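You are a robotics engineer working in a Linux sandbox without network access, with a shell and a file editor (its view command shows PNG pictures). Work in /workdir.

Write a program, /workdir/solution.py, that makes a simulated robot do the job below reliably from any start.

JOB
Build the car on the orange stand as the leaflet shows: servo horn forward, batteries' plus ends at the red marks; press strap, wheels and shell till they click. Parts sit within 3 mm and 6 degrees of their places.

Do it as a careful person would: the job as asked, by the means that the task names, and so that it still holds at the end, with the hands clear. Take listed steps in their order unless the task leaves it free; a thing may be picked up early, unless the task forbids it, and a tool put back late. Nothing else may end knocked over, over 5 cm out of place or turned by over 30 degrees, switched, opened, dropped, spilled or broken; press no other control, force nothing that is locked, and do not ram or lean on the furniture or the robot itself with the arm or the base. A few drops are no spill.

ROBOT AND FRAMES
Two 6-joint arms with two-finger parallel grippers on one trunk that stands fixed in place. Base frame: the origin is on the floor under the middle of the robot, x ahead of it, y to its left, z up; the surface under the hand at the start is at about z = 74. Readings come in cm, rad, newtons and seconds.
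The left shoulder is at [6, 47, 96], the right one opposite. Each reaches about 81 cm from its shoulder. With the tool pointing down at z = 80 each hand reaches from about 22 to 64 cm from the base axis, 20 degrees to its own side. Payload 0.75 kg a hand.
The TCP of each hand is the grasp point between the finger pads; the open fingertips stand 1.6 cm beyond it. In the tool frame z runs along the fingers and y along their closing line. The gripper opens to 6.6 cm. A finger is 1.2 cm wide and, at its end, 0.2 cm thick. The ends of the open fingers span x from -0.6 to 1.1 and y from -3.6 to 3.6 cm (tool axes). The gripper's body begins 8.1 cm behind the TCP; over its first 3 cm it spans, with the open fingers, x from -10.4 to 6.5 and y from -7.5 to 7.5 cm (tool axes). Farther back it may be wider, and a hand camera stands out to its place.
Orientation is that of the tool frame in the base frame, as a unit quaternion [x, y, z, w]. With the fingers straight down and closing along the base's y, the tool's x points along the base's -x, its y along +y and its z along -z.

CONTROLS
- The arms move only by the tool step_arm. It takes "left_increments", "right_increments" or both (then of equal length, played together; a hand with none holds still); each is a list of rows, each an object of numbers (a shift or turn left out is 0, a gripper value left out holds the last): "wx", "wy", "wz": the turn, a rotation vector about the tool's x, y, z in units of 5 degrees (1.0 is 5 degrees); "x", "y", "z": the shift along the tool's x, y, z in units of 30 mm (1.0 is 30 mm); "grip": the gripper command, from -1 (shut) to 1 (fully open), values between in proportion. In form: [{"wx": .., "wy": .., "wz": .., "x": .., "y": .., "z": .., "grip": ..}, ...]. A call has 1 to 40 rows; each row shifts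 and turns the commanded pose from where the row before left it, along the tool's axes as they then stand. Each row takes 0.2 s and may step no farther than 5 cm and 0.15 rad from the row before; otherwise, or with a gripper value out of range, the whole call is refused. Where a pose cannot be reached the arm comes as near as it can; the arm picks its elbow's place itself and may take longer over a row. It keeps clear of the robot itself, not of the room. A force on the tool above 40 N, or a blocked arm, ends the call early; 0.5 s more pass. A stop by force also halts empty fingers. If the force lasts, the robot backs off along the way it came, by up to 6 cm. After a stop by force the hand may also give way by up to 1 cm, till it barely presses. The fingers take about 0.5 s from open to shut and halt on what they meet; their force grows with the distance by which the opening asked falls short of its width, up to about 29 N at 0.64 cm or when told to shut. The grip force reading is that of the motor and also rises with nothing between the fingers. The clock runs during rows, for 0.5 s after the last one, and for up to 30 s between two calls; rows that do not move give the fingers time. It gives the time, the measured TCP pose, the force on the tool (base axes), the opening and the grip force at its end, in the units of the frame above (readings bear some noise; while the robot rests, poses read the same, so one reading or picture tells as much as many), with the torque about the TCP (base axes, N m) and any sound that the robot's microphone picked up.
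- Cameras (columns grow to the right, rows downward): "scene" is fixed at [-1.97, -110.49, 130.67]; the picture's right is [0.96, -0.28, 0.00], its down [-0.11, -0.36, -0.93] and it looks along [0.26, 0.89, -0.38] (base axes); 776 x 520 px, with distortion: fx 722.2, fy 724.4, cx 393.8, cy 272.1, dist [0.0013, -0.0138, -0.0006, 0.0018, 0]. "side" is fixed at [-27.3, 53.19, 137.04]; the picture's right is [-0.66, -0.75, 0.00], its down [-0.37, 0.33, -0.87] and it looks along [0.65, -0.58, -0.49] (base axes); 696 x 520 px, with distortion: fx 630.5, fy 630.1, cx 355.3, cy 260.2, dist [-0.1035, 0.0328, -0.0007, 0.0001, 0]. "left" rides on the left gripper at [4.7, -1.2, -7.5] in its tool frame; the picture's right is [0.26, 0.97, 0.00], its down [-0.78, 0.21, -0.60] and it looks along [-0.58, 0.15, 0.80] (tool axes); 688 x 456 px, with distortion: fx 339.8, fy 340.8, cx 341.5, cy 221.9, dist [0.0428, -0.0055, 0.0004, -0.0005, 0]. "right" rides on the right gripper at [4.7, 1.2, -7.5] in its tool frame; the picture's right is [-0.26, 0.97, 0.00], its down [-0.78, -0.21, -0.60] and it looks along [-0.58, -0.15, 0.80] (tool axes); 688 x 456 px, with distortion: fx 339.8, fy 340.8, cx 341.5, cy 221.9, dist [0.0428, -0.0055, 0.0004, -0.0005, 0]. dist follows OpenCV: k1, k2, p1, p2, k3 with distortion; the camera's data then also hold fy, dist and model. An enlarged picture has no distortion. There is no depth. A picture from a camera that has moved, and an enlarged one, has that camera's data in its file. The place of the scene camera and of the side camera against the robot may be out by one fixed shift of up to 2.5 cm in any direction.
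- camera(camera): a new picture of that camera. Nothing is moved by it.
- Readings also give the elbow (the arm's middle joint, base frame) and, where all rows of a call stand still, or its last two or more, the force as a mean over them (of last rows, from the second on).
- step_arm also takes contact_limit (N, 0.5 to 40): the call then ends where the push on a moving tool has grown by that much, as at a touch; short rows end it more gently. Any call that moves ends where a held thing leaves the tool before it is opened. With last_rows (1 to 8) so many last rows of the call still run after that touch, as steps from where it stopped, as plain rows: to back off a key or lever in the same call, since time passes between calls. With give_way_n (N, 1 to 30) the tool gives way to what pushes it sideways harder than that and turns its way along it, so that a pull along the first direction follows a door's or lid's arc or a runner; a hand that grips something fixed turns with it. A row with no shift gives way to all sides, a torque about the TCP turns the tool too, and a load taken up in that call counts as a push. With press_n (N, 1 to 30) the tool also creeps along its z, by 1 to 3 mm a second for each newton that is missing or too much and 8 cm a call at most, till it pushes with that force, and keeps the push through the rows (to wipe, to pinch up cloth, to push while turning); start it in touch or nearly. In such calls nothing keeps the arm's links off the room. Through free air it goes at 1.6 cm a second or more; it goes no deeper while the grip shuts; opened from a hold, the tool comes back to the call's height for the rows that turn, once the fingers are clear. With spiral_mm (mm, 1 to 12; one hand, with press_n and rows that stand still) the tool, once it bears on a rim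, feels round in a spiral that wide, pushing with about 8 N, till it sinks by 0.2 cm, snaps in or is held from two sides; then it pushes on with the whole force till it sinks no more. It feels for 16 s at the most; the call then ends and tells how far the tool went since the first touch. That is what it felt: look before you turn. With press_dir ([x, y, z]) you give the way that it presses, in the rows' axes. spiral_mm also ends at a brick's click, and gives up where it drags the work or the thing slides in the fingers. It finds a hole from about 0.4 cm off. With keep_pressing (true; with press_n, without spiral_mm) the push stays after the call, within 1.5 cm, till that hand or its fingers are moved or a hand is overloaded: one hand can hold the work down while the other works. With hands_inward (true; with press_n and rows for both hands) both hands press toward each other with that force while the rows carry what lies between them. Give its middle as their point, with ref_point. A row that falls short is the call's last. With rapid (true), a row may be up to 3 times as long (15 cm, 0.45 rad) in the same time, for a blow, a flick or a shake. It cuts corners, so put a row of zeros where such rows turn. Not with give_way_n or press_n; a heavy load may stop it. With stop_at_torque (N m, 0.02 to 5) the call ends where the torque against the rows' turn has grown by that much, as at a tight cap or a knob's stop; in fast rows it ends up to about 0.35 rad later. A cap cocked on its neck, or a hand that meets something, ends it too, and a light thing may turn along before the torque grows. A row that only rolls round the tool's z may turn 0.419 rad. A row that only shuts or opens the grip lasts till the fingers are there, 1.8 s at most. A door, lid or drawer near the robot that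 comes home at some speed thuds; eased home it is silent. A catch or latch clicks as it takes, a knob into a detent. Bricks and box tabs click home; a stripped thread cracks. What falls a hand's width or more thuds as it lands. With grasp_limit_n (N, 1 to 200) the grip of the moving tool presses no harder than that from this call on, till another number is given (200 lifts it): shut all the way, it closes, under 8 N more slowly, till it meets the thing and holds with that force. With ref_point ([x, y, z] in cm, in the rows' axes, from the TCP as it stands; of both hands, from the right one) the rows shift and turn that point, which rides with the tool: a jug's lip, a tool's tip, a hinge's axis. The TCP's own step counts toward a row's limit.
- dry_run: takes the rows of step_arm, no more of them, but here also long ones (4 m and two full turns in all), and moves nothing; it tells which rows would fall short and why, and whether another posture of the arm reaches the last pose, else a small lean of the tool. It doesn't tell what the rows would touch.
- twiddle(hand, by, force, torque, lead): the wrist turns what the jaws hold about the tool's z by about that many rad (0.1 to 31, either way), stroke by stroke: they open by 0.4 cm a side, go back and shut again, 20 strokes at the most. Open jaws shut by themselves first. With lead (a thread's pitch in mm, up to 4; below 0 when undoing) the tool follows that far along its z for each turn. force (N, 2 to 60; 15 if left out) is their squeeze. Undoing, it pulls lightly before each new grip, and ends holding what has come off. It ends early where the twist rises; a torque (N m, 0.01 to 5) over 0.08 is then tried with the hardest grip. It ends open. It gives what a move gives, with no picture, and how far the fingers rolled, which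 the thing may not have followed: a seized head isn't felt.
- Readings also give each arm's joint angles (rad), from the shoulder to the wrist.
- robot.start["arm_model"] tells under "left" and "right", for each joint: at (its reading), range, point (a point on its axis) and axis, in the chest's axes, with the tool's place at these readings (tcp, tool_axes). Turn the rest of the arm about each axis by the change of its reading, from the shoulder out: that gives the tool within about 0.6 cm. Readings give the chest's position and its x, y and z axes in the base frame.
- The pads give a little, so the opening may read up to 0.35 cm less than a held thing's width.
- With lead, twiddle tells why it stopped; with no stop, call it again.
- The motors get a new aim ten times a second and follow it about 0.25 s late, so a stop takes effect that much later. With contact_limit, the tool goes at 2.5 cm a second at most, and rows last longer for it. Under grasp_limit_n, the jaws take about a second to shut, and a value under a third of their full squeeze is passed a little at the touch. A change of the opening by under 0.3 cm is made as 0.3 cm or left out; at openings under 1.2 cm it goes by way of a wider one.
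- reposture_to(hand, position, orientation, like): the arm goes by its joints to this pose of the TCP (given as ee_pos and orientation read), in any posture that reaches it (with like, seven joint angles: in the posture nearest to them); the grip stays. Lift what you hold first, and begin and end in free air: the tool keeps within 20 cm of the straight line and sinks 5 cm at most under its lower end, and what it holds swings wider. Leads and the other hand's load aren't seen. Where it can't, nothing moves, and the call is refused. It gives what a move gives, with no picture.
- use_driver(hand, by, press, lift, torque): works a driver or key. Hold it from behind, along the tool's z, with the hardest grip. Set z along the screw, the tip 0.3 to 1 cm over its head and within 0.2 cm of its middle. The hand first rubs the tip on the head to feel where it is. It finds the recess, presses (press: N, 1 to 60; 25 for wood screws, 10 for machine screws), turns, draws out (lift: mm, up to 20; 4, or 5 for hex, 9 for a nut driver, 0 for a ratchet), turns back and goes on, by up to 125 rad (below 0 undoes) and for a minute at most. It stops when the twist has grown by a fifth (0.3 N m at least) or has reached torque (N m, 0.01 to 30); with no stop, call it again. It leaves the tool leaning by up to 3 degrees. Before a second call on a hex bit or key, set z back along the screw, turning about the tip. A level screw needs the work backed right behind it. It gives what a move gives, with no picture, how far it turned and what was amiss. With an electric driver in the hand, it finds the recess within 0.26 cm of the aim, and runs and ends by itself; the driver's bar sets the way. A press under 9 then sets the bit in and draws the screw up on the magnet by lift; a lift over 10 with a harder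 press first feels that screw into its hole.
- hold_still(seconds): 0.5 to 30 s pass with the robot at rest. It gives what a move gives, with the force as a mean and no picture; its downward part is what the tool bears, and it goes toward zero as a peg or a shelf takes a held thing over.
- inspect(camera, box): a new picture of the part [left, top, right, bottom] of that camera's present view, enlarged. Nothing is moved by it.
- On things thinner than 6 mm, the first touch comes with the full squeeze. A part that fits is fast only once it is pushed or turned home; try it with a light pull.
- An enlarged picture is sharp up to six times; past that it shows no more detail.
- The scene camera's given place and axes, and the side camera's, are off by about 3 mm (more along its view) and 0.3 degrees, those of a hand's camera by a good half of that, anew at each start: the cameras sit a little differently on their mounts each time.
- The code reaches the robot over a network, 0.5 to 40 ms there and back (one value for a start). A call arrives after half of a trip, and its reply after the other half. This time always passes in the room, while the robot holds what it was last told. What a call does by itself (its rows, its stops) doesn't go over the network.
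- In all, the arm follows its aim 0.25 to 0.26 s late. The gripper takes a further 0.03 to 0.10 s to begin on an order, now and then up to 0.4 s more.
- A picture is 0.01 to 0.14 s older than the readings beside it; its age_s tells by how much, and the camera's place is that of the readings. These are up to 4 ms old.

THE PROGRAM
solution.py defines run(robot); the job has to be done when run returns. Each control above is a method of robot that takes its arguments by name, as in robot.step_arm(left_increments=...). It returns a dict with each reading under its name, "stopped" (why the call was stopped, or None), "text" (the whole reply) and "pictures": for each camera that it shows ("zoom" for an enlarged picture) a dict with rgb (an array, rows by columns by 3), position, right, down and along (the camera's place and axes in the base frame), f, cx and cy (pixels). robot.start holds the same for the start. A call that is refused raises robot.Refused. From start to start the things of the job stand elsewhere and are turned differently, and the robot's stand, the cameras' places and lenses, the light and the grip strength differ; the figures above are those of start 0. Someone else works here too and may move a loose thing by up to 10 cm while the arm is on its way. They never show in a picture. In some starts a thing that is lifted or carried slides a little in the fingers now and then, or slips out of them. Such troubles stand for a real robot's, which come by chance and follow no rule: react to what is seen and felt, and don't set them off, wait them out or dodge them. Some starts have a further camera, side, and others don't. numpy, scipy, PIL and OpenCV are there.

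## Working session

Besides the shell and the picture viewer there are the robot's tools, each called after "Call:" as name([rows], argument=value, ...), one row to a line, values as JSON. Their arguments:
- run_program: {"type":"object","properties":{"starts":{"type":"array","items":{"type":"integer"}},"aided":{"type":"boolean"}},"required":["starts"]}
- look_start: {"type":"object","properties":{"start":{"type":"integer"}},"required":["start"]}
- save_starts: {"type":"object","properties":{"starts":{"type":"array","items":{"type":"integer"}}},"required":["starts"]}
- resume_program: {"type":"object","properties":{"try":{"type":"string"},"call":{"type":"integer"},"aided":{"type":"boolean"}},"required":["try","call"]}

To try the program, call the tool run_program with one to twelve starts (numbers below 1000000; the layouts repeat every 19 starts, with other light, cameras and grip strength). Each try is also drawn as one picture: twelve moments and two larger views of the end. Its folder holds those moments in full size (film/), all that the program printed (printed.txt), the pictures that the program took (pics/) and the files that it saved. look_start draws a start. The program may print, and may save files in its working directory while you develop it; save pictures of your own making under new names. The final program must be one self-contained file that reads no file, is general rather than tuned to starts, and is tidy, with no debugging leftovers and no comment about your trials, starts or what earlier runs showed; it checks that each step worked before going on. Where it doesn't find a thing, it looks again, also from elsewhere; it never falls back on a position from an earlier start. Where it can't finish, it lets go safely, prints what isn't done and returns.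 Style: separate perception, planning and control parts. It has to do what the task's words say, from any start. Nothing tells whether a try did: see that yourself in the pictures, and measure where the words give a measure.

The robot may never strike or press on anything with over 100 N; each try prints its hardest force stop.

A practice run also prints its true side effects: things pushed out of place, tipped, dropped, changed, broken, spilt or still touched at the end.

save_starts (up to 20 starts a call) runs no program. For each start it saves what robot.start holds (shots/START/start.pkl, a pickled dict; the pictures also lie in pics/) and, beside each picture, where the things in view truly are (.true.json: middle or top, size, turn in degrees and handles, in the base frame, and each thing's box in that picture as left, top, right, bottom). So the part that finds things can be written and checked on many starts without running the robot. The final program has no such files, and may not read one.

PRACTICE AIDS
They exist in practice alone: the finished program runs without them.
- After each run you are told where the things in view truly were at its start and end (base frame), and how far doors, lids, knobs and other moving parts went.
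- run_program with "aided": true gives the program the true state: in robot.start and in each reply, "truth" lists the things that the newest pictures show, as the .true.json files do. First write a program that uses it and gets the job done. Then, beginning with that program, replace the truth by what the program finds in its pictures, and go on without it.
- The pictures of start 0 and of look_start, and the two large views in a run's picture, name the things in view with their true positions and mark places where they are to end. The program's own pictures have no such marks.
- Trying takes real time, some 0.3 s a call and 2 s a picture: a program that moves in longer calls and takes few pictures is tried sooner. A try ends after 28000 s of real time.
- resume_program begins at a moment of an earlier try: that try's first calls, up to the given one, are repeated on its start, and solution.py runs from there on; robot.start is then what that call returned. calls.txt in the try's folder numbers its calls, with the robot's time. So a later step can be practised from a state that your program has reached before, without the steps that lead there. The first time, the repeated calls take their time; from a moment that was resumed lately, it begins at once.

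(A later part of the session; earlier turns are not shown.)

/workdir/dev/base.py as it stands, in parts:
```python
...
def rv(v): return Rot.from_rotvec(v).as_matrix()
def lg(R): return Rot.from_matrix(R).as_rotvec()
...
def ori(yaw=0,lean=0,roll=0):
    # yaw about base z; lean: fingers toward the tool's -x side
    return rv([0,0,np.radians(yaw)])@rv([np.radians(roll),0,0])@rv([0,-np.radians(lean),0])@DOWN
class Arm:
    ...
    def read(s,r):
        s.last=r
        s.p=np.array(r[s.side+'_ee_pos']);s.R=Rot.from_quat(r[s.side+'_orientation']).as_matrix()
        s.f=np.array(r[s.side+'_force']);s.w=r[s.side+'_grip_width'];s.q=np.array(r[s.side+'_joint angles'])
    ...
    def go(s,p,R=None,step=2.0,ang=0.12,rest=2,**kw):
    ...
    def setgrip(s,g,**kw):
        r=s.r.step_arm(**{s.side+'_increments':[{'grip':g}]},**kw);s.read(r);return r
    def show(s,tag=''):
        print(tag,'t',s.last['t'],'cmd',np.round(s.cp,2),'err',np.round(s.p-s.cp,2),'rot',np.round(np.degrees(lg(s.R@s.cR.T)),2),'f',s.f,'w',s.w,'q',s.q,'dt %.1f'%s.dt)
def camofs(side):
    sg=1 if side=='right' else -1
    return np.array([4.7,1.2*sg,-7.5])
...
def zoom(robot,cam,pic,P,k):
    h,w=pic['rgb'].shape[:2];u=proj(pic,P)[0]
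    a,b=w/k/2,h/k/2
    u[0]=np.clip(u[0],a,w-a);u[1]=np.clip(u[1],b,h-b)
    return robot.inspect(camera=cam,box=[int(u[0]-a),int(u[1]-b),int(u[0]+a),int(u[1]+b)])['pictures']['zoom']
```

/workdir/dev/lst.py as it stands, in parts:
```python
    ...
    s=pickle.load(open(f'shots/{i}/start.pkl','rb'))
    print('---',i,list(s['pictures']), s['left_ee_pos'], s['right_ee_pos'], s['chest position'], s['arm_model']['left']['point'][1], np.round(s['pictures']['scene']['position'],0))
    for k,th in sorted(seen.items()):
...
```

View /workdir/dev/s.png

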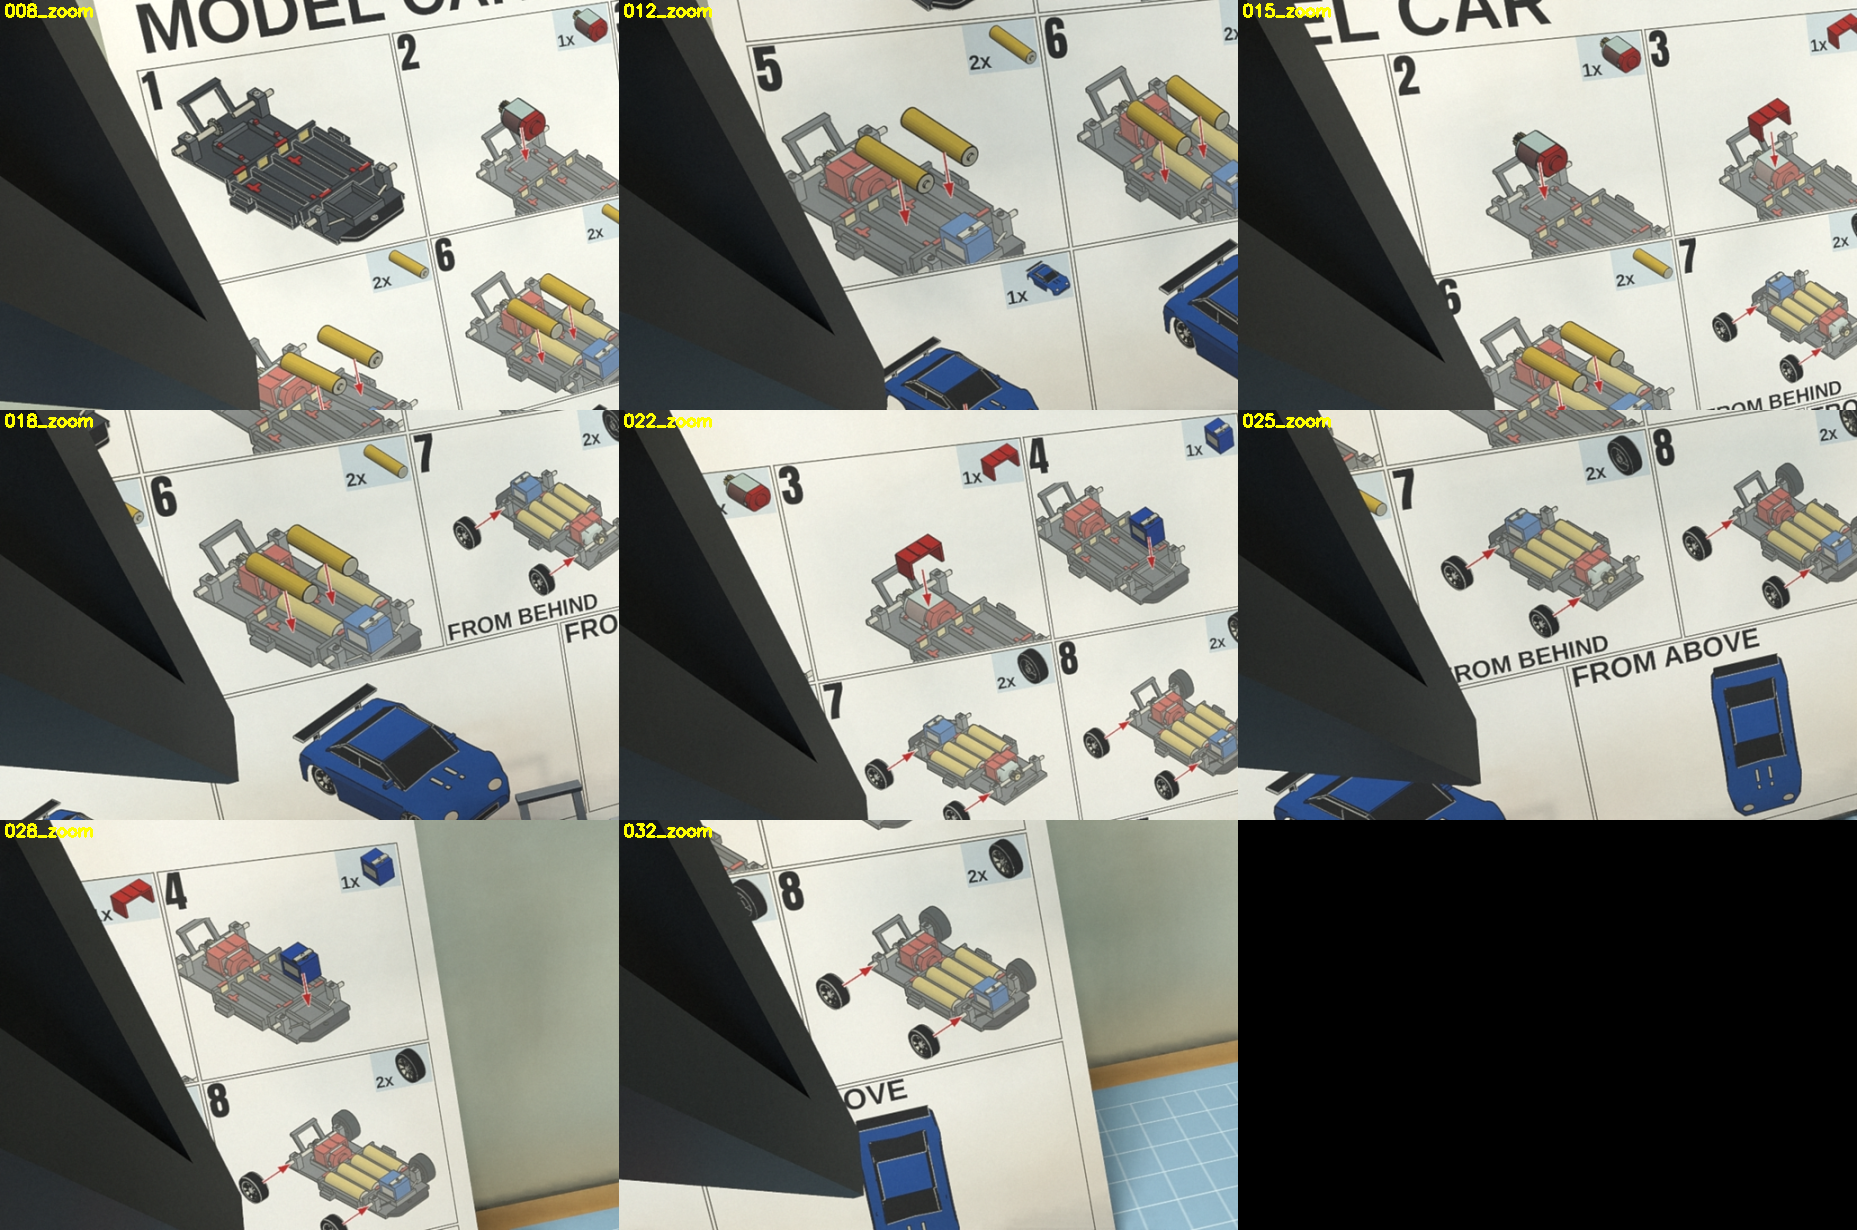

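```bash
cd /workdir && cat >> dev/base.py <<'E'
J6=[0,1,3,4,5,6]
class Kin:
    def __init__(s,m,chest=(0,0,96)):
        s.at=np.array(m['at'])[J6];s.pt=np.array(m['point'])[J6]+chest;s.ax=np.array(m['axis'])[J6]
        s.ax/=np.linalg.norm(s.ax,axis=1)[:,None]
        s.tcp=np.array(m['tcp'])+chest;s.R0=Rot.from_matrix(np.array(m['tool_axes']).T).as_matrix()
        s.rng=np.array(m['range'])[J6]
    def fk(s,q,jac=False):
        R=np.eye(3);t=np.zeros(3);A=[];P=[]
        for i in range(6):
            A.append(R@s.ax[i]);P.append(R@s.pt[i]+t)
            Ri=rv(s.ax[i]*(q[i]-s.at[i]))
            t=R@(s.pt[i]-Ri@s.pt[i])+t;R=R@Ri
        p=R@s.tcp+t
        if jac:
            A=np.array(A);P=np.array(P)
            return p,R@s.R0,np.vstack([np.cross(A,p-P).T,A.T])
        return p,R@s.R0
    def ik(s,p,R,q):
        q=np.array(q,float)
        for i in range(60):
            pp,RR,J=s.fk(q,True)
            e=np.r_[p-pp,lg(R@RR.T)*20];J=J*np.array([1,1,1,20,20,20])[:,None]
            if np.abs(e).max()<1e-4:break
            d=np.linalg.solve(J.T@J+0.01*np.eye(6),J.T@e)
            q+=d*min(1,0.3/np.abs(d).max())
        return q
E
cat > solution.py <<'E'
import sys; sys.path.insert(0,'/workdir/dev')
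from base import *
np.set_printoptions(suppress=True,linewidth=200,precision=3)
def run(robot):
    R=Arm(robot,'right');L=Arm(robot,'left');K=Kin(robot.start['arm_model']['right'])
    r=L.go([25,30,105],ori(0,0))
    print(robot.dry_run(right_increments=[{'z':1.0}])['text'])
    print(robot.dry_run(right_increments=[{'x':-20.0}])['text'])
    p=np.array([36,-12,88.]);O=ori(0,15)
    r=robot.reposture_to(hand='right',position=p.tolist(),orientation=Rot.from_matrix(O).as_quat().tolist())
    print(r['text'])
    R.read(r);R.cp=p;R.cR=O
    log=[]
    qc=K.ik(p,O,R.q[J6])
    def rec(tag):
        pf,Rf=K.fk(R.q[J6])
        qi=K.ik(R.p,R.R,R.q[J6])
        log.append((tag,qc.copy(),R.q[J6].copy(),qi,R.p.copy(),R.R.copy(),R.f.copy(),R.last['t']))
        print(tag,'qc',np.degrees(qc),'q-qc',np.degrees(R.q[J6]-qc),'fkerr',pf-R.p,'f',R.f)
    rec('rep')
    for k in range(2):
        R.go(R.cp,rest=5);rec('still')
    for j in range(6):
        for d in [0.5]*6+[-0.5]*12+[0.5]*6:
            qc[j]+=np.radians(d*(1 if j<3 else 1.0))
            pp,RR=K.fk(qc);R.go(pp,RR,rest=2);rec('j%d'%j)
    pickle.dump(log,open('log.pkl','wb'))
E
```

```text
(no output)
```

Call:
run_program(starts=[3], aided=true)

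```text
start 3: the program ran to its end; ended at 168 s after 150 calls; force stops 0; side effects: none; picture: runs/004_start3/film.png
truly, at the start (base frame, cm): club motor middle [42.9, 0.6, 74.8], turned -5.0 degrees; steering servo middle [33.8, 1.3, 74.9], turned -98.0 degrees; race battery middle [43.5, -24.6, 74.9], turned 90.0 degrees; race battery middle [43.5, -28.8, 74.9], turned 90.0 degrees; race battery middle [43.5, -33.0, 74.9], turned 90.0 degrees; race battery middle [43.5, -37.2, 74.9], turned 90.0 degrees; motor strap middle [28.1, 18.6, 74.6], turned 37.0 degrees; race wheel middle [29.5, -24.7, 75.6], turned 0.0 degrees; race wheel middle [29.5, -29.3, 75.6], turned 0.0 degrees; race wheel middle [29.5, 9.3, 75.6], turned 180.0 degrees; race wheel middle [29.5, 4.7, 75.6], turned 180.0 degrees; blue body shell middle [47.8, 21.5, 75.9], turned -73.0 degrees; model car leaflet middle [55.8, -8.1, 88.3], turned -87.0 degrees
truly, at the end (base frame, cm): club motor middle [42.9, 0.6, 74.8], turned -5.0 degrees; steering servo middle [33.8, 1.3, 74.9], turned -98.0 degrees; race battery middle [43.5, -24.6, 74.9], turned 90.0 degrees; race battery middle [43.5, -28.8, 74.9], turned 90.0 degrees; race battery middle [43.5, -33.0, 74.9], turned 90.0 degrees; race battery middle [43.5, -37.2, 74.9], turned 90.0 degrees; motor strap middle [28.1, 18.6, 74.6], turned 37.0 degrees; race wheel middle [29.5, -24.7, 75.6], turned 0.0 degrees; race wheel middle [29.5, -29.3, 75.6], turned 0.0 degrees; race wheel middle [29.5, 9.3, 75.6], turned 180.0 degrees; race wheel middle [29.5, 4.7, 75.6], turned 180.0 degrees; blue body shell middle [47.8, 21.5, 75.9], turned -73.0 degrees; model car leaflet middle [55.8, -8.1, 88.3], turned -87.0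 degrees
.7]
j5 qc [ 54.638  21.648  97.021 -15.173  53.518  64.817] q-qc [0.08  0.926 0.267 0.161 0.054 0.271] fkerr [0.023 0.004 0.053] f [-3.5 -5.1 -0.4]
j5 qc [ 54.638  21.648  97.021 -15.173  53.518  64.317] q-qc [0.08  1.041 0.267 0.161 0.054 0.37 ] fkerr [ 0.003 -0.02  -0.048] f [-4.2 -4.5 -0.5]
j5 qc [ 54.638  21.648  97.021 -15.173  53.518  63.817] q-qc [0.08  1.041 0.153 0.161 0.054 0.011] fkerr [0.033 0.026 0.009] f [-2.  -2.4  0.6]
j5 qc [ 54.638  21.648  97.021 -15.173  53.518  63.317] q-qc [0.08  1.041 0.153 0.161 0.054 0.167] fkerr [ 0.023  0.016 -0.001] f [-3.2 -4.1  0. ]
j5 qc [ 54.638  21.648  97.021 -15.173  53.518  62.817] q-qc [0.08  1.041 0.153 0.161 0.054 0.61 ] fkerr [ 0.013  0.006 -0.001] f [-2.5 -3.8  0.4]
j5 qc [ 54.638  21.648  97.021 -15.173  53.518  62.317] q-qc [0.08  1.041 0.153 0.161 0.054 0.365] fkerr [ 0.013  0.006 -0.001] f [-0.3 -1.7  1.8]
j5 qc [ 54.638  21.648  97.021 -15.173  53.518  61.817] q-qc [0.08  1.041 0.153 0.161 0.054 0.464] fkerr [0.023 0.006 0.009] f [2.3 1.9 2.5]
j5 qc [ 54.638  21.648  97.021 -15.173  53.518  61.317] q-qc [0.08  1.041 0.153 0.161 0.054 0.104] fkerr [0.023 0.016 0.019] f [0.6 3.2 2.7]
j5 qc [ 54.638  21.648  97.021 -15.173  53.518  60.817] q-qc [0.08  1.041 0.153 0.161 0.054 0.261] fkerr [0.013 0.006 0.019] f [-3.3 -4.1  0. ]
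j5 qc [ 54.638  21.648  97.021 -15.173  53.518  60.317] q-qc [0.08  1.041 0.153 0.161 0.054 0.188] fkerr [ 0.013 -0.004 -0.001] f [-3.4 -4.5  1. ]
j5 qc [ 54.638  21.648  97.021 -15.173  53.518  59.817] q-qc [0.08  1.041 0.153 0.161 0.054 0.401] fkerr [ 0.003 -0.004 -0.001] f [-0.7  0.5  0.9]
j5 qc [ 54.638  21.648  97.021 -15.173  53.518  60.317] q-qc [ 0.08   1.041  0.153  0.161  0.054 -0.099] fkerr [ 0.003  0.006 -0.001] f [-1.  -0.4 -0.6]
j5 qc [ 54.638  21.648  97.021 -15.173  53.518  60.817] q-qc [ 0.08   1.041  0.153  0.161 -0.004 -0.198] fkerr [0.002 0.014 0.011] f [2.3 4.7 1.1]
j5 qc [ 54.638  21.648  97.021 -15.173  53.518  61.317] q-qc [ 0.08   1.041  0.153  0.161 -0.118 -0.239] fkerr [0.01  0.04  0.025] f [3.7 6.1 1.7]
j5 qc [ 54.638  21.648  97.021 -15.173  53.518  61.817] q-qc [ 0.08   1.041  0.153  0.161 -0.004 -0.224] fkerr [0.002 0.034 0.021] f [-2.3 -3.2 -1.3]
j5 qc [ 54.638  21.648  97.021 -15.173  53.518  62.317] q-qc [ 0.08   1.041  0.267  0.161 -0.118 -0.093] fkerr [-0.02  -0.007 -0.022] f [5.1 5.3 1.4]
j5 qc [ 54.638  21.648  97.021 -15.173  53.518  62.817] q-qc [ 0.08   1.041  0.267  0.047 -0.004 -0.192] fkerr [-0.    -0.027 -0.019] f [-1.8 -4.  -1.2]
```

```bash
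cd /workdir && head -c 2800 runs/004_start3/printed.txt; python3 - <<'E'
import pickle,numpy as np
np.set_printoptions(suppress=True,linewidth=220,precision=2)
log=pickle.load(open('/workdir/runs/004_start3/log.pkl','rb'))
for j in range(6):
    L=[l for l in log if l[0]=='j%d'%j]
    print(j,'qc',np.degrees([l[1][j]-L[-1][1][j] for l in L]))
    print(j,'q ',np.degrees([l[2][j]-l[1][j] for l in L]))
    print(j,'qi',np.degrees([l[3][j]-l[1][j] for l in L]))
print('j1 all joints')
for l in log:
    if l[0]=='j1': print(np.degrees(l[2]-l[1]),l[6],l[4])
E
```

```text
every row is in reach
right hand would fall short: row 1 (row 1: joint 5 at its end (1 is at the shoulder); short by 42.9 cm and 0.0 rad; no clear posture reaches the last pose from here)
t: 4.9
left_ee_pos: [25.02, 29.67, 104.89]
left_orientation: [-0.001, 1.0, -0.003, 0.0]
left_force: [6.7, -7.9, 2.4]
left_wrist_torque: [-0.19, -0.27, 0.06]
left_grip_width: 6.6
left_gripper_force: 0.2
left_joint angles: [0.735, -0.337, 0.0, 1.955, 0.003, 1.522, 0.735]
left_elbow: [2.81, 49.91, 126.31]
right_ee_pos: [35.79, -11.99, 87.91]
right_orientation: [-0.001, 0.992, -0.001, 0.125]
right_force: [0.2, 2.6, 4.8]
right_wrist_torque: [-0.27, 0.25, -0.12]
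right_grip_width: 6.6
right_gripper_force: 0.1
right_joint angles: [0.953, 0.379, 0.0, 1.691, -0.253, 0.941, 1.087]
right_elbow: [15.59, -33.4, 121.7]
chest position: [-0.0, -0.0, 96.01]
chest axes: [[1.0, 0.0, 0.0], [0.0, 1.0, 0.0], [0.0, 0.0, 1.0]]
rep qc [ 54.638  21.648  97.021 -15.173  53.518  62.817] q-qc [-0.035  0.067 -0.134  0.677  0.397 -0.536] fkerr [ 0.047 -0.007  0.046] f [0.2 2.6 4.8]
still qc [ 54.638  21.648  97.021 -15.173  53.518  62.817] q-qc [-0.035  0.124  0.153  0.391 -0.004 -0.307] fkerr [ 0.006 -0.005 -0.012] f [0.  1.6 5.8]
still qc [ 54.638  21.648  97.021 -15.173  53.518  62.817] q-qc [-0.035  0.124  0.153  0.391 -0.004 -0.307] fkerr [0.016 0.025 0.038] f [-0.5  1.3  5.9]
j0 qc [ 55.138  21.648  97.021 -15.173  53.518  62.817] q-qc [-0.019  0.124  0.267  0.047 -0.118 -0.021] fkerr [-0.028  0.039  0.016] f [1.3 0.7 5.1]
j0 qc [ 55.638  21.648  97.021 -15.173  53.518  62.817] q-qc [-0.233  0.124  0.382  0.276 -0.118  0.094] fkerr [ 0.001 -0.03   0.024] f [-1.3 -2.1  1.8]
j0 qc [ 56.138  21.648  97.021 -15.173  53.518  62.817] q-qc [-0.16   0.124  0.382  0.047 -0.118  0.209] fkerr [0.043 0.013 0.078] f [2.7 2.9 3.2]
j0 qc [ 56.638  21.648  97.021 -15.173  53.518  62.817] q-qc [-0.144  0.124  0.496  0.391 -0.004  0.094] fkerr [-0.076 -0.008  0.024] f [-4.4 -8.6  0.6]
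j0 qc [ 57.138  21.648  97.021 -15.173  53.518  62.817] q-qc [-0.014  0.239  0.382  0.161 -0.004  0.094] fkerr [-0.007  0.01  -0.015] f [-3.3 -7.3  1.1]
j0 qc [ 57.638  21.648  97.021 -15.173  53.518  62.817] q-qc [ 0.059  0.239  0.382 -0.125 -0.004  0.266] fkerr [-0.018 -0.002 -0.007] f [-2.9 -7.1  2.2]
j0 qc [ 57.138  21.648  97.021 -15.173  53.518  62.817] q-qc [ 0.158  0.239  0.382  0.161 -0.004 -0.192] fkerr [ 0.035 -0.045 -0.005] f [-7.  -8.9  1.1]
j0 qc [ 56.638  21.648  97.021 -15.173  53.518  62.817] q-qc [ 0.142  0.353  0.267  0.276  0.054 -0.192] fkerr [0.021 0.008 0.022] f [ -7.5 -11.6  -0.3]
j0 qc [ 56.138  21.648  97.021 -15.173  53.518  62.817] q-qc [ 0.184  0.468  0.267  0.047  0.168 -0.135] fkerr [ 0.008 -0.039 -0.059] f [-4.9 -5.7  1. ]
j0 qc [ 55.638  21.648  97.021 -15.173  53.518  62.817] q-qc [ 0.283  0.4680 qc [ 0.5  1.   1.5  2.   2.5  3.   2.5  2.   1.5  1.   0.5  0.  -0.5 -1.  -1.5 -2.  -2.5 -3.  -2.5 -2.  -1.5 -1.  -0.5  0. ]
0 q  [-0.02 -0.23 -0.16 -0.14 -0.01  0.06  0.16  0.14  0.18  0.28  0.15  0.25  0.35  0.33  0.38  0.36  0.29  0.39 -0.06  0.07 -0.02 -0.12 -0.05 -0.04]
0 qi [-0.11 -0.19 -0.17 -0.22 -0.05  0.03  0.21  0.15  0.2   0.32  0.15  0.22  0.32  0.35  0.36  0.35  0.23  0.41 -0.03  0.1  -0.02 -0.14 -0.03 -0.09]
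1 qc [ 0.5  1.   1.5  2.   2.5  3.   2.5  2.   1.5  1.   0.5  0.  -0.5 -1.  -1.5 -2.  -2.5 -3.  -2.5 -2.  -1.5 -1.  -0.5  0. ]
1 q  [ 0.03 -0.07  0.06 -0.04 -0.03  0.05  0.55  1.05  1.55  1.93  2.43  2.47  2.74  2.56  2.66  2.53  2.62  2.55  1.94  1.44  0.94  0.44  0.28  0.07]
1 qi [ 0.11 -0.05  0.14 -0.04 -0.02  0.03  0.52  1.02  1.51  1.99  2.46  2.43  2.78  2.58  2.72  2.67  2.66  2.56  2.    1.54  1.01  0.53  0.2   0.15]
2 qc [ 0.5  1.   1.5  2.   2.5  3.   2.5  2.   1.5  1.   0.5  0.  -0.5 -1.  -1.5 -2.  -2.5 -3.  -2.5 -2.  -1.5 -1.  -0.5  0. ]
2 q  [ 0.28  0.18 -0.32  0.1   0.06 -0.04  0.29  0.5   0.66  0.7   0.8   0.55  0.48  0.47  0.56  0.38  0.7   0.69  0.07 -0.2   0.16  0.06 -0.03 -0.25]
2 qi [ 0.19  0.09 -0.29  0.11 -0.08 -0.06  0.16  0.52  0.63  0.79  0.6   0.57  0.54  0.46  0.46  0.31  0.71  0.64  0.05 -0.15  0.12 -0.   -0.04 -0.17]
3 qc [ 0.5  1.   1.5  2.   2.5  3.   2.5  2.   1.5  1.   0.5  0.  -0.5 -1.  -1.5 -2.  -2.5 -3.  -2.5 -2.  -1.5 -1.  -0.5  0. ]
3 q  [-0.11 -0.32  0.15 -0.01 -0.1  -0.32  0.18  0.05  0.55  0.36  0.29  0.16 -0.03  0.47  0.46  0.39  0.25  0.3   0.2   0.1  -0.11  0.07 -0.14 -0.01]
3 qi [-0.07 -0.31  0.16 -0.06 -0.07 -0.3   0.13  0.07  0.55  0.35  0.29  0.23  0.04  0.48  0.4   0.41  0.28  0.29  0.24 -0.08 -0.06  0.13 -0.04  0.06]
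4 qc [ 0.5  1.   1.5  2.   2.5  3.   2.5  2.   1.5  1.   0.5  0.  -0.5 -1.  -1.5 -2.  -2.5 -3.  -2.5 -2.  -1.5 -1.  -0.5  0. ]
4 q  [-0.22 -0.6  -0.3  -0.4  -0.21 -0.54  0.19  0.06  0.27  0.2   0.58  0.17  0.1   0.31  0.41  0.51  0.09  0.07 -0.2  -0.41 -0.91 -0.32 -0.53 -0.52]
4 qi [-0.32 -0.57 -0.39 -0.34 -0.29 -0.46  0.22 -0.03  0.23  0.19  0.56  0.07  0.18  0.21  0.28  0.56  0.07  0.1  -0.1  -0.35 -0.87 -0.29 -0.4  -0.47]
5 qc [ 0.5  1.   1.5  2.   2.5  3.   2.5  2.   1.5  1.   0.5  0.  -0.5 -1.  -1.5 -2.  -2.5 -3.  -2.5 -2.  -1.5 -1.  -0.5  0. ]
5 q  [-0.12  0.18  0.2  -0.3  -0.23 -0.21  0.29  0.27  0.37  0.01  0.17  0.61  0.36  0.46  0.1   0.26  0.19  0.4  -0.1  -0.2  -0.24 -0.22 -0.09 -0.19]
5 qi [-0.13  0.32  0.26 -0.25 -0.18 -0.18  0.31  0.36  0.37  0.06  0.15  0.44  0.34  0.43  0.13  0.27  0.21  0.45 -0.17 -0.24 -0.18 -0.29 -0.08 -0.11]
j1 all joints
[-0.04  0.03  0.78  0.05 -0.29  0.27] [0.1 0.6 3.6] [ 35.77 -12.35  87.2 ]
[-0.04 -0.07  0.78  0.16 -0.29 -0.14] [-5.1 -7.9  2.1] [ 35.71 -12.41  86.85]
[-0.04  0.06  0.67  0.16 -0.29 -0.14] [-4.4 -8.6  2.3] [ 35.65 -12.43  86.4 ]
[-0.04 -0.04  0.67  0.28 -0.12 -0.14] [-6.  -9.1 -0.1] [ 35.58 -12.52  86.11]
[-0.04 -0.03  0.67  0.28 -0.12 -0.14] [-5.9 -8.4  1.7] [ 35.52 -12.6   85.68]
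[-0.04  0.05  0.67 -0.13 -0.12  0.21] [-3.2 -6.6  2.4] [ 35.55 -12.7   85.3 ]
[-0.04  0.55  0.55  0.28  0.05  0.09] [-4.  -4.7  0.3] [ 35.43 -12.69  85.3 ]
[-0.04  1.05  0.55  0.39  0.05 -0.19] [-1.4  0.3 -1.9] [ 35.43 -12.67  85.31]
[-0.04  1.55  0.55  0.16  0.05 -0.14] [-0.2 -0.1 -3.9] [ 35.51 -12.68  85.33]
[-0.04  1.93  0.5   0.05  0.17 -0.02] [ 4.4  4.6 -4.1] [ 35.53 -12.67  85.38]
[-0.04  2.43  0.38  0.05  0.17 -0.02] [ 1.7  2.3 -5.1] [ 35.54 -12.64  85.46]
[-0.04  2.47  0.27  0.16  0.17 -0.02] [ 5.8  6.5 -5.8] [ 35.63 -12.5   85.91]
[-0.04  2.74  0.1   0.16  0.28 -0.02] [ 1.   1.2 -8.6] [ 35.66 -12.4   86.1 ]
[-0.04  2.56  0.1   0.39  0.28 -0.02] [ 4.7  4.8 -6.9] [ 35.69 -12.27  86.68]
[ 0.08  2.66  0.1  -0.13  0.28  0.38] [ 5.3  7.  -6.2] [ 35.83 -12.23  87.01]
[ 0.08  2.53  0.1  -0.13  0.28  0.21] [ 5.5  8.7 -4.6] [ 35.88 -12.17  87.47]
[ 0.08  2.62  0.1  -0.13  0.28  0.27] [ 7.2  8.8 -4.5] [ 35.9  -12.12  87.83]
[ 0.08  2.55  0.15 -0.13  0.28  0.38] [ 8.1 11.2 -3.6] [ 35.93 -12.06  88.3 ]
[ 0.08  1.94  0.27  0.05 -0.29  0.5 ] [ 7.  11.1 -1.8] [ 35.91 -11.93  88.25]
[ 0.08  1.44  0.38  0.16 -0.29  0.09] [ 1.8  2.8 -2.4] [ 35.88 -11.93  88.24]
[ 0.08  0.94  0.38  0.16 -0.29  0.09] [2.4 2.5 0.4] [ 35.87 -11.94  88.24]
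[ 0.08  0.44  0.38 -0.01 -0.29  0.09] [0.5 0.  1.8] [ 35.91 -11.98  88.23]
[ 0.14  0.28  0.38 -0.01 -0.23  0.21] [-4.7 -6.   1.6] [ 35.87 -12.03  88.02]
[ 0.14  0.07  0.5  -0.01 -0.23  0.21] [-0.2 -2.7  4.4] [ 35.82 -12.07  87.71]
```

```bash
cd /workdir && cat >> dev/base.py <<'E'
def camaxes(side):
    sg=1 if side=='right' else -1
    al=np.array([-0.58,-0.15*sg,0.80]);al/=np.linalg.norm(al)
    ri=np.array([-0.26*sg,0.97,0]);ri-=al*(ri@al);ri/=np.linalg.norm(ri)
    return np.array([ri,np.cross(al,ri),al]).T
def viewpose(side,target,O,dist,v=150,u=344):
    d=camaxes(side)@np.array([(u-341.5)/340,(v-222)/340,1]);d/=np.linalg.norm(d)
    return np.array(target)-O@(camofs(side)+d*dist)
def repost(A,p,O):
    try:
        r=A.r.reposture_to(hand=A.side,position=list(map(float,p)),orientation=Rot.from_matrix(O).as_quat().tolist())
    except A.r.Refused as e:
        print('refused',p,e);return False
    A.read(r);A.cp=np.array(p,float);A.cR=O;A.dt=0
    A.go(A.cp,rest=2)
    return True
E
cat > solution.py <<'E'
import sys; sys.path.insert(0,'/workdir/dev')
from base import *
np.set_printoptions(suppress=True,linewidth=200,precision=3)
def run(robot):
    R=Arm(robot,'right');L=Arm(robot,'left')
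    L.go([25,30,105],ori(0,0))
    out=[]
    def shot(A,tag,targets):
        r=robot.camera(camera=A.side);pic=r['pictures'][A.side]
        zs=[zoom(robot,A.side,pic,P,k) for P,k in targets]
        out.append(dict(tag=tag,side=A.side,p=A.p,R=A.R,q=A.q,pic=pic,zs=zs));A.show(tag)
    C=np.array([38.5,-10,79.])
    T=[(C,1.5),(C+[-4,0,0],3.2),(C,3.2),(C+[4.5,0,0],3.2)]
    def view(A,tag,tg,O,dist,T,v=150):
        p=viewpose(A.side,tg,O,dist,v)
        A.go(A.cp+[0,0,max(0,97-A.cp[2])])
        if repost(A,p+[0,0,max(0,97-p[2])],O):
            A.go(p);shot(A,tag,T)
    view(R,'top',C,ori(180,-25),19,T)
    view(R,'front',C,ori(0,20),19,T)
    view(R,'front2',C,ori(0,40),19,T)
    view(R,'rside',C,ori(90,20),19,T)
    view(R,'rside2',C,ori(90,48),19,T)
    view(R,'back',C,ori(180,0),20,T)
    B=np.array([43.5,-28.8,74.9]);W=np.array([29.5,-27,75.6])
    view(R,'bat_top',B,ori(180,-25),17,[(B,1.5),(B,4)])
    view(R,'bat_side',B,ori(45,30),17,[(B,1.5),(B,4)])
    view(R,'wh_top',W,ori(180,-25),16,[(W,2.5),(W+[0,2.3,0],6)])
    view(R,'wh_side',W,ori(90,35),16,[(W,2.5),(W+[0,-2.3,0],6)])
    view(R,'wh_front',W,ori(0,35),16,[(W,2.5),(W+[0,-2.3,0],6)])
    view(R,'wh_in',W,ori(-70,10),16,[(W,2.5),(W+[0,2.3,0],6)])
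    R.go(R.cp+[0,0,12]);repost(R,[28,-35,100],ori(0,0))
    view(L,'lside',C,ori(-90,25),19,T)
    view(L,'lside2',C,ori(-90,48),19,T)
    for nm,P,yaw in [('motor',[42.9,0.6,74.8],-5),('servo',[33.8,1.3,74.9],-98),('strap',[28.1,18.6,74.6],37),('shell',[47.8,21.5,75.9],-73)]:
        P=np.array(P);k,d=(6,16) if nm!='shell' else (1.8,20)
        view(L,nm+'_top',P,ori(120,-25),d,[(P,k)])
        view(L,nm+'_a',P,ori(-10,30),d,[(P,k)])
        view(L,nm+'_b',P,ori(-90,30),d,[(P,k)])
        if nm in('strap','shell'): view(L,nm+'_c',P,ori(-50,45),d,[(P,k)])
    L.go(L.cp+[0,0,12]);repost(L,[28,30,100],ori(0,0))
    repost(R,[30,-20,92],ori(0,0))
    pic=robot.camera(camera='scene')['pictures']['scene']
    zoom(robot,'scene',pic,R.p+[0,0,6],3);zoom(robot,'scene',pic,R.p,6);zoom(robot,'scene',pic,C,6)
    R.go(R.cp,ori(75,0))
    zoom(robot,'scene',pic,R.p+[0,0,6],3);zoom(robot,'scene',pic,R.p,6)
    R.setgrip(-0.7);zoom(robot,'scene',pic,R.p,6);robot.camera(camera='right')
    pickle.dump(out,open('shots.pkl','wb'))
E
```

```text
(no output)
```

Call:
run_program(starts=[3], aided=true)

```text
start 3: the program ran to its end; ended at 246 s after 217 calls; force stops 0; side effects: none; picture: runs/005_start3/film.png
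truly, at the start (base frame, cm): club motor middle [42.9, 0.6, 74.8], turned -5.0 degrees; steering servo middle [33.8, 1.3, 74.9], turned -98.0 degrees; race battery middle [43.5, -24.6, 74.9], turned 90.0 degrees; race battery middle [43.5, -28.8, 74.9], turned 90.0 degrees; race battery middle [43.5, -33.0, 74.9], turned 90.0 degrees; race battery middle [43.5, -37.2, 74.9], turned 90.0 degrees; motor strap middle [28.1, 18.6, 74.6], turned 37.0 degrees; race wheel middle [29.5, -24.7, 75.6], turned 0.0 degrees; race wheel middle [29.5, -29.3, 75.6], turned 0.0 degrees; race wheel middle [29.5, 9.3, 75.6], turned 180.0 degrees; race wheel middle [29.5, 4.7, 75.6], turned 180.0 degrees; blue body shell middle [47.8, 21.5, 75.9], turned -73.0 degrees; model car leaflet middle [55.8, -8.1, 88.3], turned -87.0 degrees
truly, at the end (base frame, cm): club motor middle [42.9, 0.6, 74.8], turned -5.0 degrees; steering servo middle [33.8, 1.3, 74.9], turned -98.0 degrees; race battery middle [43.5, -24.6, 74.9], turned 90.0 degrees; race battery middle [43.5, -28.8, 74.9], turned 90.0 degrees; race battery middle [43.5, -33.0, 74.9], turned 90.0 degrees; race battery middle [43.5, -37.2, 74.9], turned 90.0 degrees; motor strap middle [28.1, 18.6, 74.6], turned 37.0 degrees; race wheel middle [29.5, -24.7, 75.6], turned 0.0 degrees; race wheel middle [29.5, -29.3, 75.6], turned 0.0 degrees; race wheel middle [29.5, 9.3, 75.6], turned 180.0 degrees; race wheel middle [29.5, 4.7, 75.6], turned 180.0 degrees; blue body shell middle [47.8, 21.5, 75.9], turned -73.0 degrees; model car leaflet middle [55.8, -8.1, 88.3], turned -87.0 degrees
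-0.5   0.07 -0.19] rot [ 0.42  0.26 -0.21] f [ 0.9 -0.8  4.1] w 6.6 q [ 0.812  0.648  0.     1.644  1.274  0.565 -1.796] dt 0.4
motor_top t 123.0 cmd [42.73  2.05 81.92] err [-0.15  0.23 -0.48] rot [0.79 0.42 0.11] f [-0.1  0.7  5.2] w 6.6 q [0.859 0.703 0.    1.403 0.129 0.623 2.866] dt 0.4
motor_a t 131.4 cmd [37.82  0.91 79.98] err [-0.23  0.24 -0.48] rot [0.57 0.4  0.04] f [ 1.1 -3.8  3.7] w 6.6 q [ 1.112  0.747  0.     1.429 -0.627  0.75   1.356] dt 0.5
motor_b t 140.2 cmd [42.33  5.66 79.98] err [-0.24  0.1  -0.08] rot [ 0.43  0.51 -0.3 ] f [ 2.1 -2.2  4.8] w 6.6 q [ 0.712  0.7    0.     1.51   0.639  0.691 -1.312] dt 0.4
servo_top t 150.2 cmd [33.63  2.75 82.02] err [ 0.17  0.31 -0.3 ] rot [ 0.28  0.52 -0.39] f [ 1.7 -1.8  5.7] w 6.6 q [0.995 0.536 0.    1.716 0.07  0.464 3.026] dt 0.7
servo_a t 158.6 cmd [28.72  1.61 80.08] err [-0.05  0.24 -0.43] rot [0.28 0.06 0.09] f [-0.1 -2.7  4.5] w 6.6 q [ 1.283  0.637  0.     1.646 -0.716  0.75   1.616] dt 0.7
servo_b t 167.5 cmd [33.23  6.36 80.08] err [-0.3   0.13 -0.2 ] rot [ 0.24  0.15 -0.38] f [ 1.4 -1.3  4.8] w 6.6 q [ 0.848  0.525  0.     1.857  0.789  0.487 -1.388] dt 0.6
strap_top t 177.3 cmd [27.93 20.05 81.72] err [-0.03 -0.02  0.05] rot [0.01 0.2  0.01] f [2.1 0.2 5.5] w 6.6 q [0.836 0.134 0.    2.423 0.532 0.182 2.426] dt 0.4
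strap_a t 185.1 cmd [23.02 18.91 79.78] err [-0.09 -0.21  1.42] rot [ 0.16 -0.04  0.06] f [-1.3 -2.6  6. ] w 6.6 q [ 1.311  0.206  0.     2.389 -1.031  0.559  2.033] dt 0.4
strap_b t 194.3 cmd [27.53 23.66 79.78] err [ 0.05 -0.04  0.16] rot [ 0.  0. -0.] f [2.2 0.4 5.7] w 6.6 q [ 0.557  0.209  0.     2.47   1.229  0.466 -2.142] dt 0.4
strap_c t 202.6 cmd [23.66 23.   78.29] err [-0.08 -0.09  4.82] rot [ 0.29 -0.01  0.17] f [ 2.7 -1.2  8.4] w 6.6 q [ 1.005  0.023  0.     2.806 -2.927  0.473  3.042] dt 0.5
shell_top t 210.4 cmd [47.98 23.22 86.99] err [-0.11  0.06 -0.13] rot [ 0.41  0.35 -0.18] f [ 1.7 -1.3  5.7] w 6.6 q [0.412 0.368 0.    1.796 0.412 0.668 2.217] dt 0.6
shell_a t 217.8 cmd [39.47 21.94 83.41] err [-0.06 -0.03 -0.18] rot [ 0.24  0.2  -0.15] f [ 0.  -1.1  5.5] w 6.6 q [ 0.782  0.269  0.     2.162 -0.836  0.394  1.335] dt 0.4
shell_b t 226.0 cmd [46.78 29.78 83.41] err [-0.02 -0.01 -0.16] rot [ 0.08  0.23 -0.06] f [2.4 0.9 5.1] w 6.6 q [ 0.176  0.464  0.     1.817  0.682  0.892 -1.841] dt 0.4
shell_c t 233.5 cmd [40.63 28.46 81.01] err [ 0.08  0.01 -0.02] rot [0.44 0.21 0.08] f [ 1.7 -0.8  4.9] w 6.6 q [ 0.298  0.311  0.     2.419  2.164  0.473 -2.651] dt 0.4
```

```bash
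cd /workdir && cut -c1-150 runs/005_start3/printed.txt | head -16; cat > dev/show.py <<'E'
import pickle,cv2,numpy as np,sys
def sheet(ims,cols,sc=1.0,out='/workdir/dev/s.png',labels=None):
    o=[]
    for i,im in enumerate(ims):
        im=cv2.resize(np.ascontiguousarray(im[:,:,::-1]),(int(688*sc),int(456*sc)),interpolation=cv2.INTER_AREA)
        if labels: cv2.putText(im,str(labels[i]),(4,16),0,0.55,(0,255,255),2)
        o.append(im)
    while len(o)%cols:o.append(o[0]*0)
    cv2.imwrite(out,np.vstack([np.hstack(o[i:i+cols]) for i in range(0,len(o),cols)]))
E
python3 - <<'E'
import sys; sys.path.insert(0,'/workdir/dev')
from show import *
S={s['tag']:s for s in pickle.load(open('/workdir/runs/005_start3/shots.pkl','rb'))}
tags=['top','front','front2','rside','rside2','back','lside','lside2']
tags=[t for t in tags if t in S]
sheet([S[t]['zs'][0]['rgb'] for t in tags],3,0.95,labels=tags)
E
```

```text
top t 10.2 cmd [ 37.17 -10.64  89.13] err [-0.15 -0.03 -0.15] rot [-0.36  0.18  0.04] f [-0.3  0.9  5.2] w 6.6 q [ 1.016  0.38   0.     1.696 -0.48   
front t 18.0 cmd [32.28 -9.36 87.1 ] err [-0.03  0.15 -0.21] rot [-0.36  0.19  0.05] f [0.5 2.1 5.9] w 6.6 q [ 1.096  0.396  0.     1.726 -0.398  0.90
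front2 t 24.6 cmd [29.88 -9.36 84.48] err [ 0.03 -0.07 -0.14] rot [-0.25  0.27  0.03] f [-0.9  2.2  5.7] w 6.6 q [ 1.283  0.429  0.     1.92  -0.965  
rside t 32.7 cmd [ 37.86 -16.22  87.1 ] err [-0.23 -0.14 -0.05] rot [-0.38  0.24  0.04] f [1.7 0.9 5.1] w 6.6 q [ 0.648  0.312  0.     1.854  0.384  0
rside2 t 39.5 cmd [ 37.86 -19.3   83.23] err [-0.26  0.03  0.28] rot [-0.02  0.09  0.39] f [1.8 0.7 5.5] w 6.6 q [ 0.386  0.393  0.     2.136  1.342  
back t 46.6 cmd [ 41.99 -10.74  89.64] err [-0.01 -0.05 -0.2 ] rot [-0.46  0.34 -0.34] f [3.  0.7 5.6] w 6.6 q [ 0.789  0.618  0.     1.21   0.     1.
bat_top t 53.5 cmd [ 42.2  -29.25  83.04] err [ 0.04  0.19 -0.02] rot [-0.09  0.18 -0.14] f [0.6 1.3 6.7] w 6.6 q [ 0.574  0.251  0.     2.164 -0.597 
bat_side t 61.7 cmd [ 39.   -32.67  80.63] err [-0.08  0.18  0.1 ] rot [ 0.06  0.18 -0.05] f [ 0.4 -1.5  3.4] w 6.6 q [ 0.279  0.211  0.     2.414  1.
wh_top t 69.7 cmd [ 28.21 -27.35  82.74] err [ 0.17 -0.01  0.02] rot [ 0.05 -0.07 -0.22] f [2.  1.  7.4] w 6.6 q [ 0.955  0.045  0.     2.501 -0.848  
wh_side t 78.0 cmd [ 29.15 -32.54  80.29] err [ 0.13 -0.07  0.03] rot [ 0.15 -0.02  0.33] f [2.4 0.8 6. ] w 6.6 q [ 0.124  0.197  0.     2.539  1.143 
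wh_front t 87.3 cmd [ 23.96 -26.65  80.29] err [0.09 0.02 1.05] rot [ 0.22 -0.17  0.07] f [-0.6  2.3  6.5] w 6.6 q [ 1.26   0.112  0.     2.616 -1.281
wh_in t 95.0 cmd [ 28.79 -24.02  82.19] err [-0.09  0.18 -0.04] rot [0.06 0.31 0.17] f [1.6 1.8 5.3] w 6.6 q [ 0.885  0.257  0.     2.122 -0.19   0.86
lside t 106.3 cmd [37.59 -3.16 86.55] err [-0.06  0.26 -0.57] rot [0.66 0.54 0.21] f [ 2.  -2.6  5.7] w 6.6 q [ 0.922  0.719  0.     1.21   0.33   0.8
lside2 t 113.2 cmd [37.59 -0.75 83.28] err [-0.5   0.07 -0.19] rot [ 0.42  0.26 -0.21] f [ 0.9 -0.8  4.1] w 6.6 q [ 0.812  0.648  0.     1.644  1.274 
motor_top t 123.0 cmd [42.73  2.05 81.92] err [-0.15  0.23 -0.48] rot [0.79 0.42 0.11] f [-0.1  0.7  5.2] w 6.6 q [0.859 0.703 0.    1.403 0.129 0.623
motor_a t 131.4 cmd [37.82  0.91 79.98] err [-0.23  0.24 -0.48] rot [0.57 0.4  0.04] f [ 1.1 -3.8  3.7] w 6.6 q [ 1.112  0.747  0.     1.429 -0.627  0
```

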